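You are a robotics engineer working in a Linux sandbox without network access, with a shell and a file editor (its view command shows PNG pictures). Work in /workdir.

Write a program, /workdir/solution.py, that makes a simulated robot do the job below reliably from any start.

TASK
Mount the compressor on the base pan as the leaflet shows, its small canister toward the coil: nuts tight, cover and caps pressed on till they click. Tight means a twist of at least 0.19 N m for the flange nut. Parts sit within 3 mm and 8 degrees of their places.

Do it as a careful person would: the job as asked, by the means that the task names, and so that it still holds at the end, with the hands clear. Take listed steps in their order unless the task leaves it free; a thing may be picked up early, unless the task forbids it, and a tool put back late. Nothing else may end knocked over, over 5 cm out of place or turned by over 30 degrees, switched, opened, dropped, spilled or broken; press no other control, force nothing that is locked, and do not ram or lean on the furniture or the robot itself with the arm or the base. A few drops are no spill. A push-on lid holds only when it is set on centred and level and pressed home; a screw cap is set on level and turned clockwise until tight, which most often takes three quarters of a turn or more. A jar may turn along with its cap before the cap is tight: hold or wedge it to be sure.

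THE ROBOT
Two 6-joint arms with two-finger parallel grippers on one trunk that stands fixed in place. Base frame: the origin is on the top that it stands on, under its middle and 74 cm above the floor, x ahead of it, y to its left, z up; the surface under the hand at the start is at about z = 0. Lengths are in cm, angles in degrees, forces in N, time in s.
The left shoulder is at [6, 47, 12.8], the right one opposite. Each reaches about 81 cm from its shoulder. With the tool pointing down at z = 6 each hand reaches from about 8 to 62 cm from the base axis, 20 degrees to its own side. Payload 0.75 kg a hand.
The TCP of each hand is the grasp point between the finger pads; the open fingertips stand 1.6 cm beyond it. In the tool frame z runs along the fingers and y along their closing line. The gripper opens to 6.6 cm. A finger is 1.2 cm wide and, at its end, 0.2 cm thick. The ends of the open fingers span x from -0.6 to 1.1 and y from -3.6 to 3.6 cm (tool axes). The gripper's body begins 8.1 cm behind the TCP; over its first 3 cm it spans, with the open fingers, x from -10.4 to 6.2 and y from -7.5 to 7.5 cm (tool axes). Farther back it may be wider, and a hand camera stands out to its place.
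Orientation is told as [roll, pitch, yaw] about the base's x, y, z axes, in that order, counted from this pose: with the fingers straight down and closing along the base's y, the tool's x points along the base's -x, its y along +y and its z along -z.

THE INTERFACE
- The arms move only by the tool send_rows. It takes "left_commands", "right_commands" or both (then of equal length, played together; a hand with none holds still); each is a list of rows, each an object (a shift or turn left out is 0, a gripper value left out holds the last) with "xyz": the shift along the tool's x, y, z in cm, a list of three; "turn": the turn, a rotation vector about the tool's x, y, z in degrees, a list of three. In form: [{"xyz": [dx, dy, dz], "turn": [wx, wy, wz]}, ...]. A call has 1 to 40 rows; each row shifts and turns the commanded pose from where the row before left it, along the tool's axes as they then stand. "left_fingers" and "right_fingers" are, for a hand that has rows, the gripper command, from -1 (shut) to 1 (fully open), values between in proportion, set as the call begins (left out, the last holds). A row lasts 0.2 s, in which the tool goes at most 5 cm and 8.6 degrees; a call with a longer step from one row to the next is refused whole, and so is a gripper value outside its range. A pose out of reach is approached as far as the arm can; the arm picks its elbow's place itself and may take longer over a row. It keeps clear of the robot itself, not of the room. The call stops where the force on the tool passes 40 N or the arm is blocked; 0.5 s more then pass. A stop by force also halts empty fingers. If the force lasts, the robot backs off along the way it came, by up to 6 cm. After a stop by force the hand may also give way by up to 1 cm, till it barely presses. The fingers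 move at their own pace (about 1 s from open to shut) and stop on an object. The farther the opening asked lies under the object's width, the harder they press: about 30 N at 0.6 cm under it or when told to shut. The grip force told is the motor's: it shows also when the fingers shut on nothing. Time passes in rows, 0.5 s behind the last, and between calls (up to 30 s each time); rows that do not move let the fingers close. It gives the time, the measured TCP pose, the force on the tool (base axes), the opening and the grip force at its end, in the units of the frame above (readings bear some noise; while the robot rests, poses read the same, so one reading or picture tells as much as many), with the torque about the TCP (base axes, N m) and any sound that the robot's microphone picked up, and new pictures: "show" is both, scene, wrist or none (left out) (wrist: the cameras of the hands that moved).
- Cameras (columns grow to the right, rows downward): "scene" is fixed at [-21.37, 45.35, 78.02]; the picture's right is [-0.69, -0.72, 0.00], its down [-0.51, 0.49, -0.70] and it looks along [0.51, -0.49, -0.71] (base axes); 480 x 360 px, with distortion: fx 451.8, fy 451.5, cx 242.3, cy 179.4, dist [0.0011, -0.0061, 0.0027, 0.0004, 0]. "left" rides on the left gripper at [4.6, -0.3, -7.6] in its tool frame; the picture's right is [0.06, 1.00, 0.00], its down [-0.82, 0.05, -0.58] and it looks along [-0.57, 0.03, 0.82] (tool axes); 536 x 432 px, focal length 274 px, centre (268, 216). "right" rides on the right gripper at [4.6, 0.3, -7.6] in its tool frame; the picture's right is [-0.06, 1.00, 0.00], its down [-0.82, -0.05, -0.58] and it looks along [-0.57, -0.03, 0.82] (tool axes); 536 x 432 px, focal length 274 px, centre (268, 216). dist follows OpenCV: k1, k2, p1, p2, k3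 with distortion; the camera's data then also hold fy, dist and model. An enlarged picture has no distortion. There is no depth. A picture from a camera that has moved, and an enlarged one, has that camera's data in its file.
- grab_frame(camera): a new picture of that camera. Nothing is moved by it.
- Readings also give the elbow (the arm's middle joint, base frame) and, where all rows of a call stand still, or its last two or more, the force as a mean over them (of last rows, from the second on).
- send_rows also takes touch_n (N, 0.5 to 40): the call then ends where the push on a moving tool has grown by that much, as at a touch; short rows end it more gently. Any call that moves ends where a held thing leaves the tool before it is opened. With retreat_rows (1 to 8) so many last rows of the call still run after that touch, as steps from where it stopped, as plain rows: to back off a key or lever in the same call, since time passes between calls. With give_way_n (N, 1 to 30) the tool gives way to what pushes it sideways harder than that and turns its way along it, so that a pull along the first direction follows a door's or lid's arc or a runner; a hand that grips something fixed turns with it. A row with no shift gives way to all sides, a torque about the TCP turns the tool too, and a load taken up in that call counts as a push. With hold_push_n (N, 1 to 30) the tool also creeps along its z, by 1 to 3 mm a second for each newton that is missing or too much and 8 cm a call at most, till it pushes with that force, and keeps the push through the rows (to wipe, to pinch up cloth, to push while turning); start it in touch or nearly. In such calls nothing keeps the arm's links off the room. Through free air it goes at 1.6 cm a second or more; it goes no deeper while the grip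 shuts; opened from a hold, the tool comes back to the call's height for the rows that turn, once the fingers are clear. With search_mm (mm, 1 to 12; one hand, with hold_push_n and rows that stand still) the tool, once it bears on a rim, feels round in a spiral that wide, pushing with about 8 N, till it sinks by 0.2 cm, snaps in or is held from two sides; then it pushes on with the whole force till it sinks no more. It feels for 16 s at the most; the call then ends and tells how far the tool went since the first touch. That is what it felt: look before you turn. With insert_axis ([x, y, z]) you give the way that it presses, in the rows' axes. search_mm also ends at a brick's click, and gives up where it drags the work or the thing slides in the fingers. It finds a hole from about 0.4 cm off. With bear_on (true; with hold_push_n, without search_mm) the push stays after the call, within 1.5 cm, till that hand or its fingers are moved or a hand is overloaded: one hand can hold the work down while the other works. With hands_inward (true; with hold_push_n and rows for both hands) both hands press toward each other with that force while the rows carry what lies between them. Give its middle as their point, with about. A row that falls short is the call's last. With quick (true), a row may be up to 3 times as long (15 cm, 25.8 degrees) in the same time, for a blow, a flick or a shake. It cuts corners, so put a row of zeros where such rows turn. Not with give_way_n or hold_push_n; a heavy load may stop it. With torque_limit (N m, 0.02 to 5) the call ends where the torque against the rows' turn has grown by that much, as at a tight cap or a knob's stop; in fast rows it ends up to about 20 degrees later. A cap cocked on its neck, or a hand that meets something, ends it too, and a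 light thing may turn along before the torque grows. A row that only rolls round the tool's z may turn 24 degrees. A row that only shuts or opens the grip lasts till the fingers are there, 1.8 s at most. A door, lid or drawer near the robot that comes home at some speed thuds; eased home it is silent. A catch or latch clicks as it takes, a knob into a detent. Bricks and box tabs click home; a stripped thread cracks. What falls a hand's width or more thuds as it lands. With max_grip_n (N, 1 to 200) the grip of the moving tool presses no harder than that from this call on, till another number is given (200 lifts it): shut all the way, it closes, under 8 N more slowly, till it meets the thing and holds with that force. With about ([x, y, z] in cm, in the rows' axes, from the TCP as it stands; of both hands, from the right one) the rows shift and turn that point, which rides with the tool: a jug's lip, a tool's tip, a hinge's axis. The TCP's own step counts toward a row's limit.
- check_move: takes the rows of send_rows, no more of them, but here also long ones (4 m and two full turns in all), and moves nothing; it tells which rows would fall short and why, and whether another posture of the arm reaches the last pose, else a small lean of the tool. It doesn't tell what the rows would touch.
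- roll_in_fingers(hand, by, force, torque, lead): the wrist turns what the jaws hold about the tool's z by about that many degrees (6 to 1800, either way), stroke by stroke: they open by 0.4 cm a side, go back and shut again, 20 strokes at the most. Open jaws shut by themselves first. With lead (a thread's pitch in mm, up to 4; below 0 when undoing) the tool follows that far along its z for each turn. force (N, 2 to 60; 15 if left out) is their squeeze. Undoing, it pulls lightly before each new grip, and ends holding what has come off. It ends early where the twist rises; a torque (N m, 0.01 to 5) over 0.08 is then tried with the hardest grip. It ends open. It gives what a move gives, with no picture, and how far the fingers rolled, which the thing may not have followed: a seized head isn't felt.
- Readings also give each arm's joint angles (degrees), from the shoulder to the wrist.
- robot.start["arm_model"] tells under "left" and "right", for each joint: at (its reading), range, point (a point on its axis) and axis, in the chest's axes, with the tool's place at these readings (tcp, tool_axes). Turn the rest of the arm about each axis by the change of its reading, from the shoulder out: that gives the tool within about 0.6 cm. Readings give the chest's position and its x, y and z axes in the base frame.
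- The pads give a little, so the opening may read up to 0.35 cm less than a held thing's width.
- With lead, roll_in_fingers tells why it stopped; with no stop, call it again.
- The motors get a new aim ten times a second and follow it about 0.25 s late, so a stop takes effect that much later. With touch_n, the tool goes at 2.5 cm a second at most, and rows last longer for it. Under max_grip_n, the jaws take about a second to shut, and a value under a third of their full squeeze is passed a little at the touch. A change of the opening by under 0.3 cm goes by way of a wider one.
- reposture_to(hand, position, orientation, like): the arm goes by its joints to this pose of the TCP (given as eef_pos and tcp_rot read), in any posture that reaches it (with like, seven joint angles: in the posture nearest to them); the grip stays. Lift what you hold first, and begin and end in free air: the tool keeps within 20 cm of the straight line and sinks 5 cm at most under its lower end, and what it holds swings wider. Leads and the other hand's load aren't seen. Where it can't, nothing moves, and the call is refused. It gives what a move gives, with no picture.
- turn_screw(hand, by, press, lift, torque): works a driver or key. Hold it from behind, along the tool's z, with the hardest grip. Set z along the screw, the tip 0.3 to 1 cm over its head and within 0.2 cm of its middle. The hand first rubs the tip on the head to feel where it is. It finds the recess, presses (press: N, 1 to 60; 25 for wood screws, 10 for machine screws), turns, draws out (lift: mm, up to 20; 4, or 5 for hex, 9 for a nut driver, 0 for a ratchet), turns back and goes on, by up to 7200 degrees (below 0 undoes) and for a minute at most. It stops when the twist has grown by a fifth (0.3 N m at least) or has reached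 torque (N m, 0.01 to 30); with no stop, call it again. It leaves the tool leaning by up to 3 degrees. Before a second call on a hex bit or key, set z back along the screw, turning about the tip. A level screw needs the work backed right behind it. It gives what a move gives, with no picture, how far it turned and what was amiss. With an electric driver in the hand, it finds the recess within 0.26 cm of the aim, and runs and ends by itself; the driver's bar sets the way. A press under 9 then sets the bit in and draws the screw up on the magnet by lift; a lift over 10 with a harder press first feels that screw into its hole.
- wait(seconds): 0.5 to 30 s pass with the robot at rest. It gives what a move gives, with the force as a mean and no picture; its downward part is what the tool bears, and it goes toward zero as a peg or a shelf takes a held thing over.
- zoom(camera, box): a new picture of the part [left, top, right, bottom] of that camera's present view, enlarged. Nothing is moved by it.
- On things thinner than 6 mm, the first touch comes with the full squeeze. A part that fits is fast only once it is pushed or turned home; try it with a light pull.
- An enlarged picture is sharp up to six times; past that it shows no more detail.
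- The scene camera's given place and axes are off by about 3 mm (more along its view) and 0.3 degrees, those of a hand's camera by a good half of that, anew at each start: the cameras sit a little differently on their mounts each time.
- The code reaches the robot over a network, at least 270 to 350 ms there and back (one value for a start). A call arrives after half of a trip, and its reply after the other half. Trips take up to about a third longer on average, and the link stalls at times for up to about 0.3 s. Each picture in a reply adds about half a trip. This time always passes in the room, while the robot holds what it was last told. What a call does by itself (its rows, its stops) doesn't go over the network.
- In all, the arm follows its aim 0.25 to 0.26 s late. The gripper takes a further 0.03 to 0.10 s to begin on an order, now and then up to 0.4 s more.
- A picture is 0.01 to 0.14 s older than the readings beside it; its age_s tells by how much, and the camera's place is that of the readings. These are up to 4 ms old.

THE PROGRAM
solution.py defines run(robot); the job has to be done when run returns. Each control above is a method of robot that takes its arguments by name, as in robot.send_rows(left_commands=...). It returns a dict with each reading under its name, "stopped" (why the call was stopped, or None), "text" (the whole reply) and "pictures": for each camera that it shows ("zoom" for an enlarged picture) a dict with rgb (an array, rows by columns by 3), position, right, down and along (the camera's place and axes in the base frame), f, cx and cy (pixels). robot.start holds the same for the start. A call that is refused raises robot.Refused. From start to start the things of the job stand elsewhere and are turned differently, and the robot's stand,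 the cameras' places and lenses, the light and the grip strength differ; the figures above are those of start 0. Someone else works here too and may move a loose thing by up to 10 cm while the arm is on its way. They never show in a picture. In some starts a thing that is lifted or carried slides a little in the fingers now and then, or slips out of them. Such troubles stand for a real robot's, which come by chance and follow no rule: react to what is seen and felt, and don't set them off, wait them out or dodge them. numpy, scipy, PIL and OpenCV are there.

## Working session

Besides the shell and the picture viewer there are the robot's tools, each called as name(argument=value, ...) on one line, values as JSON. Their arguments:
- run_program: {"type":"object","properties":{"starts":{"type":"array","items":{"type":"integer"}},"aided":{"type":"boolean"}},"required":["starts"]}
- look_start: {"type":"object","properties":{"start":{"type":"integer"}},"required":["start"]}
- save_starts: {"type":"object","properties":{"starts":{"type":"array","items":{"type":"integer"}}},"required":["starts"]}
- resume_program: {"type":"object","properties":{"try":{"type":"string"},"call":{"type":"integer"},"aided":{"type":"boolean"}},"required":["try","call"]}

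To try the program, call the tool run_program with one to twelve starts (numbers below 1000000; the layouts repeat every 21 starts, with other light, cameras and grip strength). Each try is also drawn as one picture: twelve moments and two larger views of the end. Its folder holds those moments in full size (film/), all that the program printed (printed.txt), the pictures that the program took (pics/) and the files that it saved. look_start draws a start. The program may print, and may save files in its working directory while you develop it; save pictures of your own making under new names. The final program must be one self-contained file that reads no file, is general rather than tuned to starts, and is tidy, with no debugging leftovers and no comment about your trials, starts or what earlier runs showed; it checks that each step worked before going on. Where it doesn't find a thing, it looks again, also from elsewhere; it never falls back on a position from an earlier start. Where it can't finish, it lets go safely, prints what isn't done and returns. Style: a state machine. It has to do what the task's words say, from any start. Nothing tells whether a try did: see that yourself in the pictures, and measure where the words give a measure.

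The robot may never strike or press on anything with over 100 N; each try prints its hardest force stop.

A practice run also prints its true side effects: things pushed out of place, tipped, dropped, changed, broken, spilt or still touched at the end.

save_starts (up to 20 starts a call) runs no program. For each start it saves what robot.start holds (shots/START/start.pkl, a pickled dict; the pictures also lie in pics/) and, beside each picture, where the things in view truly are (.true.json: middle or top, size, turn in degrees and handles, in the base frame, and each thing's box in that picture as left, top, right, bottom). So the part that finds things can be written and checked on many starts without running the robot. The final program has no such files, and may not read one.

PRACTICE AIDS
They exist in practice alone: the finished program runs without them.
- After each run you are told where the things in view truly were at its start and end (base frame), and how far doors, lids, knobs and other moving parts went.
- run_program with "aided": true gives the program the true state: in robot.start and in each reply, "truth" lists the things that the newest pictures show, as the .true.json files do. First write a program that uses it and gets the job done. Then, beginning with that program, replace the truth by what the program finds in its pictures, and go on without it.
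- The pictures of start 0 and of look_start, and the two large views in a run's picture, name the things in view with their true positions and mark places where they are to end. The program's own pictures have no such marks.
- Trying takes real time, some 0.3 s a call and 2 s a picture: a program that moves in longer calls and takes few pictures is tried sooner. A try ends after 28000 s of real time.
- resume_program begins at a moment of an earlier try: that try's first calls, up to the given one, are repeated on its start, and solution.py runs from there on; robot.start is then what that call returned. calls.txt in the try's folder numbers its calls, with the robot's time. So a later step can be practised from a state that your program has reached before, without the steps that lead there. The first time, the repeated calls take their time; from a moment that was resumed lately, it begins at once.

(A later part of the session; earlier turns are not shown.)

```bash
cd /workdir; W=150 tools/lg 047_start13 | grep -v "lower\|push" | sed -E 's/ tilt[0-9.]+//g' | head -120
```

```text
[530] STATE tighten flange nut left w1.19 cost8.1 stroke60 lean20 to seat4
[533] fit flange nut q0.81 s0.83 at[30.14 7.22 2.41] yaw91.9 truth[30.4, 6.3, 3.1] yaw-179.0 err[-0.27 0.92 -0.19]
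[538] fit compressor q0.69 s0.96 at[27.86 1.81 2.32] yaw5.1 truth[27.5, 1.0, 8.7] yaw-85.0 err[0.36 0.81 0.02]
[538] STATE straddle flange nut left w6.62
[542] fit flange nut q0.85 s1.00 at[30.15 7.21 2.31] yaw92.3 truth[30.4, 6.3, 3.1] yaw-179.0 err[-0.25 0.9 -0.29]
[547] STATE tighten flange nut left w2.8 cost14.7 stroke20 lean20 to seat4
[549] fit flange nut q0.80 s1.00 at[30.16 7.19 2.37] yaw93.1 truth[30.4, 6.3, 3.1] yaw-179.0 err[-0.24 0.89 -0.23]
[559] TWIST 0.29 friction0.04 firedFalse flat1 w1.27>1.3 g20.1 e[0.02 0.07 -0.08] trim0.00
[563] fit flange nut q0.81 s1.00 at[30.15 7.22 2.38] yaw91.9 truth[30.4, 6.3, 3.1] yaw-179.0 err[-0.26 0.92 -0.22]
[563] STATE tighten flange nut left w2.36 cost14.7 stroke20 lean20 to seat4
[565] fit flange nut q0.81 s1.00 at[30.14 7.22 2.38] yaw92.1 truth[30.4, 6.3, 3.1] yaw-179.0 err[-0.26 0.92 -0.22]
[575] TWIST 0.22 friction0.08 firedFalse flat0 w1.23>1.33 g20.2 e[0.02 0.2 -0.12] trim0.00
[579] fit flange nut q0.80 s1.00 at[30.13 7.23 2.41] yaw92.2 truth[30.4, 6.4, 3.1] yaw-179.0 err[-0.27 0.83 -0.19]
[584] fit compressor q0.68 s0.95 at[27.78 1.88 2.29] yaw5.1 truth[27.4, 1.0, 8.7] yaw-85.0 err[0.38 0.88 -0.01]
[584] STATE choose flange nut left w6.6
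[584] STATE approach flange nut left w6.6 cost2.1 stroke0.0 lean20 to seat5
[590] fit flange nut q0.66 s1.00 at[46.12 -9.99 -0.05] yaw23.8 truth[46.2, -10.4, 0.5] yaw-67.0 err[-0.08 0.41 -0.05]
[590] STATE approach flange nut right w6.61 cost2.1 stroke0.0 lean20 to seat5
[594] fit flange nut q0.81 s1.00 at[46.07 -9.89 -0.06] yaw23.6 truth[46.2, -10.4, 0.5] yaw-67.0 err[-0.13 0.51 -0.06]
[594] STATE grasp flange nut right w6.61 cost2.1 stroke0.0 lean20 to seat5
[598] fit flange nut q0.89 s1.00 at[46.11 -9.95 -0.05] yaw23.6 truth[46.2, -10.4, 0.5] yaw-67.0 err[-0.09 0.45 -0.05]
[606] fit flange nut q0.78 s0.62 at[46.12 -9.89 -0.04] yaw24.1 truth[46.3, -10.3, 0.5] yaw-65.0 err[-0.18 0.41 -0.04]
[606] STATE carry flange nut right w1.25
[609] fit flange nut q0.78 s0.62 at[46.19 -9.79 2.68] yaw24.3 truth[46.3, -10.2, 3.2] yaw-65.0 err[-0.11 0.41 -0.02]
[611] STATE align flange nut right w1.24
[613] fit landmark q0.93 s1.00 at[29.69 2. 0.13] yaw5.2 
[615] fit flange nut q0.83 s0.62 at[20.35 3.37 4.92] yaw-75.5 truth[20.6, 2.7, 5.6] yaw-165.0 err[-0.24 0.67 -0.18]
[615] STATE insert flange nut right w1.24
[624] STATE release flange nut right w1.24
[627] STATE check flange nut right w2.83
[629] fit flange nut q0.84 s1.00 at[21.91 1.3 3.05] yaw-75.3 truth[22.1, 0.6, 3.8] yaw-166.0 err[-0.18 0.7 -0.25]
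[629] STATE straddle flange nut right w2.83
[636] fit flange nut q0.89 s1.00 at[21.92 1.31 3.09] yaw-16.2 truth[22.1, 0.6, 3.8] yaw-166.0 err[-0.18 0.71 -0.21]
[641] STATE run_down flange nut left w2.81 cost5.3 stroke90 lean29 to seat5
[644] fit flange nut q0.89 s1.00 at[21.94 1.38 3.1 ] yaw-14.9 truth[22.1, 0.6, 3.8] yaw-166.0 err[-0.16 0.78 -0.2 ]
[656] STATE run_down flange nut left w1.41 cost5.3 stroke90 lean29 to seat5
[659] fit flange nut q0.88 s0.99 at[22.02 1.18 2.97] yaw-72.6 truth[22.2, 0.4, 3.7] yaw136.0 err[-0.18 0.78 -0.23]
[672] STATE run_down flange nut left w1.42 cost5.3 stroke90 lean29 to seat5
[675] fit flange nut q0.88 s1.00 at[22.05 1.09 2.82] yaw-131.5 truth[22.2, 0.3, 3.5] yaw77.0 err[-0.15 0.79 -0.18]
[686] STATE run_down flange nut left w1.4 cost5.3 stroke90 lean29 to seat5
[689] fit flange nut q0.87 s1.00 at[22.08 1. 2.68] yaw-132.8 truth[22.2, 0.2, 3.4] yaw16.0 err[-0.12 0.8 -0.22]
[699] STATE run_down flange nut left w1.22 cost5.3 stroke90 lean29 to seat5
[702] fit flange nut q0.88 s1.00 at[22.15 0.91 2.52] yaw-165.2 truth[22.3, 0.1, 3.2] yaw-75.0 err[-0.15 0.81 -0.18]
[712] STATE run_down flange nut left w1.36 cost5.3 stroke90 lean29 to seat5
[715] fit flange nut q0.85 s1.00 at[22.26 0.76 2.35] yaw120.2 truth[22.4, 0.0, 3.1] yaw-152.0 err[-0.14 0.76 -0.25]
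[727] fit flange nut q0.89 s1.00 at[22.25 0.69 2.39] yaw100.3 truth[22.4, -0.1, 3.1] yaw-171.0 err[-0.15 0.79 -0.21]
[732] fit compressor q0.67 s0.94 at[28.09 1.34 2.29] yaw6.3 truth[27.7, 0.4, 8.7] yaw-84.0 err[0.39 0.94 -0.01]
[732] STATE straddle flange nut left w6.6
[736] fit flange nut q0.81 s1.00 at[22.21 0.7 2.32] yaw98.4 truth[22.4, -0.1, 3.1] yaw-171.0 err[-0.19 0.8 -0.28]
[741] STATE tighten flange nut left w2.76 cost14.7 stroke20 lean20 to seat5
[743] fit flange nut q0.74 s1.00 at[22.18 0.7 2.36] yaw102.4 truth[22.4, -0.1, 3.1] yaw-171.0 err[-0.22 0.8 -0.24]
[752] TWIST 0.17 friction0.11 firedFalse flat2 w1.27>1.27 g20.0 e[-0.06 -0.09 -0.16] trim0.08
[756] fit flange nut q0.77 s1.00 at[22.15 0.55 2.36] yaw99.9 truth[22.4, -0.2, 3.1] yaw-172.0 err[-0.25 0.75 -0.24]
[756] STATE tighten flange nut left w2.42 cost14.7 stroke20 lean20 to seat5
[758] fit flange nut q0.80 s1.00 at[22.15 0.56 2.36] yaw98.5 truth[22.4, -0.2, 3.1] yaw-172.0 err[-0.25 0.76 -0.24]
[767] TWIST 0.17 friction0.13 firedFalse flat-2 w1.25>1.33 g19.4 e[-0.21 0.18 -0.25] trim0.08
[771] fit flange nut q0.74 s1.00 at[22.18 0.61 2.37] yaw95.9 truth[22.4, -0.2, 3.1] yaw-172.0 err[-0.22 0.81 -0.23]
[771] STATE tighten flange nut left w2.44 cost14.7 stroke20 lean20 to seat5
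[773] fit flange nut q0.75 s1.00 at[22.17 0.61 2.37] yaw95.9 truth[22.4, -0.2, 3.1] yaw-172.0 err[-0.23 0.81 -0.23]
[783] TWIST 0.18 friction0.08 firedFalse flat-4 w1.25>1.32 g20.1 e[-0.11 0.14 -0.21] trim0.08
[787] fit flange nut q0.73 s1.00 at[22.17 0.63 2.37] yaw95.2 truth[22.4, -0.1, 3.1] yaw-173.0 err[-0.23 0.73 -0.23]
[787] STATE tighten flange nut left w2.42 cost14.7 stroke20 lean20 to seat5
[789] fit flange nut q0.76 s1.00 at[22.17 0.63 2.37] yaw37.1 truth[22.4, -0.1, 3.1] yaw-173.0 err[-0.23 0.73 -0.23]
[797] TWIST 0.11 friction0.14 firedFalse flat-3 w1.28>1.35 g20.7 e[-0.14 0.1 -0.21] trim0.08
[801] fit flange nut q0.76 s1.00 at[22.18 0.71 2.37] yaw-23.0 truth[22.4, -0.1, 3.1] yaw-174.0 err[-0.22 0.81 -0.23]
[801] STATE tighten flange nut left w2.44 cost14.7 stroke20 lean20 to seat5
[803] fit flange nut q0.76 s1.00 at[22.18 0.71 2.37] yaw-25.5 truth[22.4, -0.1, 3.1] yaw-174.0 err[-0.22 0.81 -0.23]
[811] TWIST 0.19 friction0.09 firedFalse flat-6 w1.24>1.32 g19.8 e[-0.21 0.18 -0.22] trim0.08
[815] fit flange nut q0.73 s1.00 at[22.16 0.75 2.37] yaw-26.3 truth[22.4, 0.0, 3.1] yaw-174.0 err[-0.25 0.75 -0.23]
[815] PRINT flange nut, tighten: the nut does not come tight
[815] STATE recover flange nut left w2.4
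[818] STATE choose flange nut left w3.64
[818] STATE straddle flange nut left w3.64
[822] fit flange nut q0.81 s1.00 at[22.19 0.73 2.3 ] yaw35.4 truth[22.4, 0.0, 3.1] yaw-174.0 err[-0.21 0.73 -0.3 ]
[826] STATE tighten flange nut left w2.84 cost14.6 stroke20 lean20 to seat5
[828] fit flange nut q0.76 s1.00 at[22.2 0.73 2.33] yaw33.5 truth[22.4, 0.0, 3.1] yaw-174.0 err[-0.2 0.73 -0.27]
[836] TWIST 0.26 friction0.11 firedFalse flat-0 w1.26>1.34 g19.7 e[-0.1 0.02 -0.18] trim0.08
[840] fit flange nut q0.78 s1.00 at[22.18 0.78 2.34] yaw32.7 truth[22.4, 0.0, 3.1] yaw-175.0 err[-0.22 0.78 -0.26]
[840] STATE tighten flange nut left w2.42 cost14.6 stroke20 lean20 to seat5
[842] fit flange nut q0.77 s1.00 at[22.17 0.78 2.34] yaw38.0 truth[22.4, 0.0, 3.1] yaw-175.0 err[-0.23 0.78 -0.26]
[851] TWIST 0.30 friction0.12 firedFalse flat4 w1.28>1.31 g20.0 e[-0.12 -0.12 -0.17] trim0.08
[855] fit flange nut q0.78 s1.00 at[22.23 0.72 2.33] yaw37.0 truth[22.4, -0.1, 3.1] yaw-175.0 err[-0.17 0.82 -0.27]
[860] fit compressor q0.70 s0.93 at[28.05 1.37 2.29] yaw6.2 truth[27.7, 0.4, 8.7] yaw-84.0 err[0.35 0.98 -0.01]
[860] STATE choose flange nut left w6.59
[860] STATE approach flange nut left w6.59 cost2.9 stroke0.0 lean20 to seat6
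```

```bash
cd /workdir && wc -l src/*.py && cat src/h_job.py
```

```text
  170 src/a_geometry.py
  231 src/b_fit.py
  161 src/c_models.py
  266 src/d_arm.py
   80 src/e_estimate.py
  374 src/f_scene.py
  212 src/g_plan.py
  428 src/h_job.py
 1922 total
# ---------------------------------------------------------------- the job

OUTLOOKS = ((30, 42, 10, 0), (33, 40, 170, 15), (22, 20, -70, 5), (16, 10, -15, 15), (38, 14, -150, 25))
HIGH, LOW = 16.0, 5.5
PATIENCE = 12
SNUG, TIGHT, UTMOST = 0.1, 0.21, 0.28  # twists in N m
AJAR = NUT.width + 1


class Setback(Exception):
    """A step did not work out."""


class Job:
    """The state machine. Each state is a method that returns the next one."""

    def __init__(self, robot):
        self.robot, self.arms = robot, [Arm(robot, hand) for hand in HANDS]
        self.scene = Scene(self.arms)
        self.arm, self.part, self.goal, self.plan, self.yaw = self.arms[0], None, SEATS[0], None, 0.0
        self.started, self.snug, self.berth, self.regrip, self.trim = None, False, None, False, 0.0
        self.counts, self.failures = Counter(), defaultdict(list)

    def run(self):
        state = self.survey
        while state:
            state = self.step(state)

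    def step(self, state):
        try:
            return state()
        except (Setback, self.robot.Refused) as setback:
            print(f"{self.goal.kind.name}, {state.__name__}: {setback}")
            self.failures[self.goal].append(Stance(self.arm, self.arm.joints, self.arm.load))
            return self.recover if self.setbacks < PATIENCE + 3 else self.finish

    # ------------------------------------------------------------ what several states share

    def count(self, event, amount=1):
        """Counts an event; gives how much of it came before at the present seat."""
        self.counts[self.goal, event] += amount
        return self.counts[self.goal, event] - amount

    @property
    def setbacks(self):
        return len(self.failures[self.goal])

    @property
    def target(self):
        return self.scene.where(self.plan.seat) @ turn(z=self.yaw)

    def planner(self, part=None):
        return Planner(self.scene, self.arms, part or self.part, self.failures[self.goal])

    def adopt(self, plan):
        if plan.cost == np.inf:
            raise Setback("no hand has the reach and the room for it")
        self.plan, self.part = plan, plan.part

    def travel(self, goal, lowest):
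        """Goes to some joint angles; after each stop on the way it goes higher."""
        lowest += min(self.count("stops", 0), 2) * 8 * (lowest > 0)
        path = Room(self.scene.solids(), self.arm.width, self.arm.held).route(self.arm, goal, lowest)
        if path is None:
            raise Setback("there is no free way")
        if not self.arm.follow(path):
            self.count("stops")
            raise Setback("the arm was stopped on its way")

    def travel_to(self, tool, lowest=HIGH):
        near = apart(tool[:3, 3], self.arm.tool[:3, 3]) < 5
        self.travel(self.arm.posture(tool), 0.0 if near else lowest)

    def use(self, arm):
        if arm is not self.arm:
            self.travel(home_of(self.arm), HIGH)
        self.arm = arm

    def glances(self):
        """Pauses for a look from where the hand is, and then from higher up and other sides."""
        yield
        tool, room = self.arm.tool, Room(self.scene.solids(), self.arm.width, self.arm.held)
        for lift, yaw in ((1.5, 30), (1.5, -30), (3, 0)):
            pose = nudge(tool, np.r_[lift * UP, yaw * UP])
            if room.cost(self.arm, [pose]) < np.inf:
                self.travel_to(pose)
                yield

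    def measure_grip(self):
        """Makes sure that the fingers hold the part; tells whether it could also be seen how."""
        seen = self.scene.find_held(self.arm)
        if not self.arm.holds:
            raise Setback("the part has left the fingers")
        return seen

    def gripped(self):
        """Whether the fingers have shut on the part as meant. If not, the next grip is made higher or lower."""
        excess = self.arm.width - self.part.kind.width
        if -0.45 < excess < 0.1:
            return True
        self.trim = np.clip(self.trim + 0.08 * np.sign(excess), -0.16, 0.24)
        return False

    def overlook(self):
        """Rises for a look at the whole pan, which is loose."""
        arm, middle = self.arm, self.scene.the(PAN).middle
        tool = upright((*middle[:2], 22), bearing(middle - arm.shoulder)) @ shift(-4) @ turn(y=180)
        arm.rise(3)
        self.travel_to(tool)
        if not arm.held:
            arm.open(6.6)
        self.scene.follow_pan(arm)

    def complete(self):
        self.scene.mount(self.part, self.goal)
        self.snug, self.trim = False, 0.0
        return self.choose

    # ------------------------------------------------------------ turning a nut

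    @property
    def hub(self):
        return self.part.pose[:3, 3] + self.trim * UP

    def wrench(self, angle, offset=ORIGIN):
        """The tool's pose at an angle of its stroke about the nut."""
        return frame(self.hub + offset, self.target) @ turn(z=angle) @ inverse(self.plan.grip)

    def swing(self, end, width, step=7.5, pull=ORIGIN, **options):
        """Sets the fingers to a width and then turns the hand about the stud."""
        arm = self.arm
        start = yaw_of(inverse(self.target) @ arm.tool @ self.plan.grip)
        shares = np.linspace(0, 1, 2 + int(abs(end - start) / step))[1:]
        path = [arm.joints_for(self.wrench(start + share * (end - start), share * pull)) for share in shares]
        arm.follow([arm.joints] * 2 + path, width=width, **options)
        arm.lead = arm.slack

    def measure_nut(self):
        if not self.scene.find_on_stud(self.arm, self.part, self.goal):
            raise Setback("the nut is not between the fingers")

    def centre(self, leeway):
        way = self.hub - apply(self.arm.tool, self.plan.grip[:3, 3])
        if np.linalg.norm(way) > leeway:
            self.arm.glide(0.8 * way)

    def stroke(self, look):
        """Makes one stroke with the nut, drawing the pan toward its berth; tells whether the nut resisted."""
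        arm, half = self.arm, self.plan.stroke / 2
        self.swing(half, AJAR)
        if look:
            self.measure_nut()
        self.centre(0.25)
        pull = np.clip(0.25 * ((self.berth @ self.goal.pose)[:3, 3] - self.hub), -0.25, 0.25) * (1, 1, 0)
        self.swing(-half, 0, pull=pull, torque_limit=min(UTMOST, SNUG + 0.03 * self.count("false alarms", 0)))
        if not self.gripped() and abs(arm.width - NUT.width) > 0.4:
            raise Setback("the fingers missed the nut")
        self.count("degrees", self.plan.stroke)
        return arm.resisted

    def replan(self, snug):
        """Leaves the nut, to come back with a grip that suits it better."""
        self.swing(0, AJAR)
        self.snug = snug
        self.measure_nut()
        self.overlook()
        return self.straddle

    # ------------------------------------------------------------ states

    def survey(self):
        """Calibrates the hands' cameras and finds the things on the table."""
        scene, views = self.scene, []
        for arm in self.arms:
            arm.follow([arm.joints - (0, 8, 0, 0, 0, 0), home_of(arm)])
            arm.open(6.6, show="wrist")
            arm.read_mount()
        for arm in self.arms:
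            for place in OUTLOOKS:
                if arm.mount is arm.told_mount:
                    scene.find_fingers(arm)
                arm.follow([outlook(arm, *place)])
                views.append(scene.view(arm))
            arm.follow([home_of(arm)])
        scene.take_stock(views)
        return self.choose

    def search(self):
        """Looks over one half of the table for what is missing, each time from other sides."""
        rounds, views = self.count("searches"), []
        if rounds >= PATIENCE:
            return self.finish
        if rounds == PATIENCE // 2:
            self.scene.mirages.clear()
        self.use(self.arms[self.arm is self.arms[0]] if rounds else self.arm)
        self.arm.open(6.6)
        for x, y, yaw, lean in OUTLOOKS + ((27, 2, 0, 20),):
            with suppress(Setback):
                self.travel(outlook(self.arm, x, y, yaw + 110 * (rounds // 2), lean), HIGH)
                views.append(self.scene.view(self.arm))
        self.scene.take_stock(views)
        return self.choose

    def choose(self):
        """Takes the leaflet's next step and the part that is easiest to bring there."""
        scene = self.scene
        self.goal = next(iter(scene.open_seats()), self.goal)
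        if not scene.open_seats() or self.setbacks >= PATIENCE:
            return self.finish
        parts = scene.loose(self.goal.kind)
        if not (parts and scene.knows(PAN) and scene.the(COMPRESSOR)):
            return self.search
        if self.goal is SEATS[0] and not scene.knows(DRIVER, LEAFLET) and self.count("searches", 0) < 2:
            return self.search
        if self.started in parts:
            return self.straddle
        self.adopt(cheapest([self.planner(part).plan(self.goal) for part in parts]))
        return self.approach

    def approach(self):
        """Goes over the part and measures it, till the plan for it holds."""
        self.use(self.plan.arm)
        arm, part = self.arm, self.part
        above = shift(z=max(6, part.kind.height - part.kind.hold + 2))
        hover = above @ part.pose @ inverse(self.plan.grip)
        arm.open(6.6)
        self.travel_to(hover)
        if not any(self.scene.look(arm, part) for _ in self.glances()):
            self.scene.forget(part)
            raise Setback("the part is not where it was seen")
        self.adopt(self.planner().plan(self.goal))
        change = gap(hover, above @ part.pose @ inverse(self.plan.grip))
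        settled = self.plan.arm is arm and np.linalg.norm(change / np.repeat([2, 12], 3)) < 1
        return self.grasp if settled or self.count("approaches") % 4 == 3 else self.approach

    def grasp(self):
        self.use(self.plan.arm)
        arm, part, grip = self.arm, self.part, self.plan.grip
        above = min(part.kind.height - part.kind.hold, 2.6) + 0.7
        arm.open(opening_for(part.kind))
        self.travel_to(shift(z=above + 0.5) @ part.pose @ inverse(grip))
        if not self.scene.look(arm, part):
            raise Setback("the part is not under the hand")
        pinch = apply(part.pose @ inverse(grip), PINCH) + self.trim * UP
        pose, part.mark = part.pose, Mark(part.pose, TOUCHED)
        arm.bring(PINCH, pinch + (above + 0.4) * UP)
        if arm.lower(PINCH, pinch, 0.45) > 0.25 or apart(apply(arm.tool, PINCH), pinch) > 0.25:
            raise Setback("the fingers did not get round the part")
        arm.open(0)
        if not self.gripped():
            raise Setback("the fingers missed the part")
        part.grip, arm.held = inverse(arm.tool) @ pose, part
        part.grip[1, 3] = 0
        self.measure_grip()
        return self.carry

    def carry(self):
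        arm, part = self.arm, self.part
        arm.load = part.kind.load
        arm.rise(2.5)
        self.measure_grip()
        planner = self.planner()
        if self.regrip or planner.placing(arm, part.grip, self.plan.seat)[0] == np.inf:
            self.regrip = False
            self.adopt(planner.parking(arm))
        seat = self.plan.seat
        self.yaw = planner.placing(arm, part.grip, seat)[1]
        tool = shift(z=seat.mouth + 1.5) @ self.target @ inverse(part.grip)
        self.travel_to(planner.viewpoint(arm, seat, tool) if seat.host else tool, LOW + part.kind.hold)
        return self.align

    def align(self):
        """Measures the part and its seat from close by, and turns the part to suit."""
        scene, arm, part, seat = self.scene, self.arm, self.part, self.plan.seat
        for _ in range(4):
            if seat.host and not any(scene.look(arm, scene.the(seat.host), seat.landmark) for _ in self.glances()):
                self.overlook()
                raise Setback("the seat is not where it was seen")
            if not self.measure_grip() and seat.host:
                raise Setback("the part does not show in the fingers")
            pose = arm.tool @ part.grip
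            miss = gap(pose, self.target)[3:]
            if np.linalg.norm(miss / (1.5, 1.5, 0.5 if part.kind is COMPRESSOR else 1.5)) < 1:
                break
            arm.follow(arm.line(arm.tool, frame(pose[:3, 3], self.target) @ inverse(part.grip)))
        return self.insert if seat.host else self.park

    def park(self):
        """Lowers the part till the mat bears it, and leaves it there."""
        arm, part = self.arm, self.part
        arm.lower(part.grip[:3, 3], self.target[:3, 3] - 0.7 * UP, 0.3, 0.3)
        arm.relax()
        part.mark = self.scene.standing(part.kind, arm.tool @ part.grip)
        arm.let_go(opening_for(part.kind))
        arm.rise(3)
        return self.choose

    def insert(self):
        """Lowers the part onto its seat. Where it was held up at the mouth twice, it is tried close beside."""
        arm, seat, point, tries = self.arm, self.plan.seat, self.part.grip[:3, 3], self.count("insertions")
        place = self.target[:3, 3] + circle(0.1 * (tries > 1), count=5)[2 * tries % 5]
        inside, arm.clicked = max(0, seat.mouth - 0.5), False
        arm.bring(point, place + (seat.mouth + 1.2) * UP)
        arm.lower(point, place + (seat.mouth + 0.3) * UP)
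        if inside + arm.lower(point, place + inside * UP, 0.2) > seat.mouth - 0.12:
            raise Setback("the part does not go onto its seat")
        if not seat.threaded and arm.lower(point, place - 0.1 * UP, 0.3, 0.05) > 0.5 and not seat.clicks:
            raise Setback("the part does not go down")
        return self.press if seat.clicks else self.release

    def press(self):
        for force in (8, 12, 16, 20):
            self.arm.push(self.part.grip[:3, 3], -force * UP)
            if self.arm.clicked:
                return self.release
        raise Setback("the part does not click")

    def release(self):
        arm, part, seat = self.arm, self.part, self.plan.seat
        arm.push(part.grip[:3, 3], -2 * seat.clicks * UP)
        part.mark = Mark(shift(z=seat.threaded * THREAD) @ self.target, SEATED)
        arm.let_go(opening_for(part.kind))
        arm.rise(3)
        return self.check

    def check(self):
        """Makes sure that the part has stayed on its seat: by ear if it clicked, else by eye."""
        scene, arm, part, seat = self.scene, self.arm, self.part, self.plan.seat
        for _ in self.glances():
            if seat.host is COMPRESSOR and not seat.clicks:
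                scene.look(arm, scene.the(COMPRESSOR), seat.landmark)
            if arm.clicked if seat.clicks else scene.look(arm, part) and scene.sits(part, seat):
                break
        else:
            raise Setback("the part is not on its seat")
        if not seat.threaded:
            return self.complete()
        self.started, self.trim = part, 0.0
        if self.berth is None:
            self.berth = scene.the(PAN).pose
        return self.straddle

    def straddle(self):
        """Brings the open fingers round a nut that sits on its stud."""
        self.adopt(self.planner(self.started).turning(self.goal, self.snug))
        self.use(self.plan.arm)
        arm, nut, point, self.yaw = self.arm, self.part, self.plan.grip[:3, 3], 0.0
        arm.open(opening_for(NUT))
        self.travel_to(self.wrench(0, 1.7 * UP))
        if not self.scene.find_on_stud(arm, nut, self.goal):
            if not any(self.scene.look(arm, nut) for _ in self.glances()) and self.count("misses") % 3 == 2:
                self.scene.forget(nut)
            raise Setback("the nut does not show on its stud")
        arm.bring(point, self.hub + 1.4 * UP)
        if arm.lower(point, self.hub, 0.45) > 0.3:
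            raise Setback("the fingers did not get round the nut")
        return self.tighten if self.snug else self.run_down

    def run_down(self):
        """Turns the nut down its stud by a few strokes, or till it resists twice in a row."""
        for number in range(5):
            if self.stroke(look=number == 0) and self.stroke(look=True):
                return self.replan(snug=True)
        if self.count("degrees", 0) > 2400 + 400 * self.count("false alarms", 0):
            return self.replan(snug=True)
        return self.run_down

    def tighten(self):
        """Twists the nut by two flats while bearing down on it; it is tight once it has twice withstood the full twist."""
        arm, nut, grip = self.arm, self.part, self.plan.grip
        self.measure_nut()
        before = yaw_of(nut.pose)
        flat = wrap(before - bearing(self.wrench(0)[:3, 1]) + 90, NUT.period)
        self.swing(flat + 12, AJAR)
        self.swing(flat + 2, AJAR, 2)
        friction = np.mean([arm.rest().twist for _ in range(3)])
        self.centre(0.12)
        self.centre(0.12)
        arm.open(0)
        gripped, arm.lead = self.gripped(), arm.slack
        if gripped:
            arm.push(grip[:3, 3], -12 * UP)
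            arm.spin(grip, -14, torque_limit=UTMOST)
        twist = UTMOST if arm.resisted else gripped * (arm.twist - friction)
        arm.relax()
        self.swing(flat, AJAR)
        self.measure_nut()
        yielded = wrap(before - yaw_of(nut.pose), NUT.period) > 6
        if twist >= (UTMOST if yielded else TIGHT) and self.count("full twists"):
            self.overlook()
            return self.complete()
        if self.count("twists") % 5 == 4:
            raise Setback("the nut does not come tight")
        if yielded:
            self.count("false alarms", twist < TIGHT)
            return self.replan(snug=twist >= TIGHT)
        return self.tighten

    def recover(self):
        """Frees the hand after a setback. A part that it still holds is tried again, or set down for a new grip."""
        scene, arm = self.scene, self.arm
        arm.relax()
        if scene.the(PAN):
            scene.mount()
        if arm.holds:
            self.regrip = self.count("retries") % 3 == 2 or self.setbacks >= PATIENCE
            return self.carry
        if arm.held:
            scene.forget(arm.held)
        arm.let_go(np.clip(arm.width + 1.2, AJAR, 6.6))
        arm.rise(3)
        return self.choose

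    def finish(self):
        """Tells what is not done, sets down what is still held, and takes the hand away."""
        arm = self.arm
        for seat in self.scene.open_seats():
            print(f"Not done: {seat.kind.name}")
        with suppress(Setback, self.robot.Refused):
            if arm.holds:
                point = arm.held.grip[:3, 3]
                arm.lower(point, apply(arm.tool, point) * (1, 1, 0), 0.45)
            arm.let_go(min(6.6, arm.width + 1.2))
            self.travel(home_of(arm), HIGH)


def run(robot):
    Job(robot).run()
```

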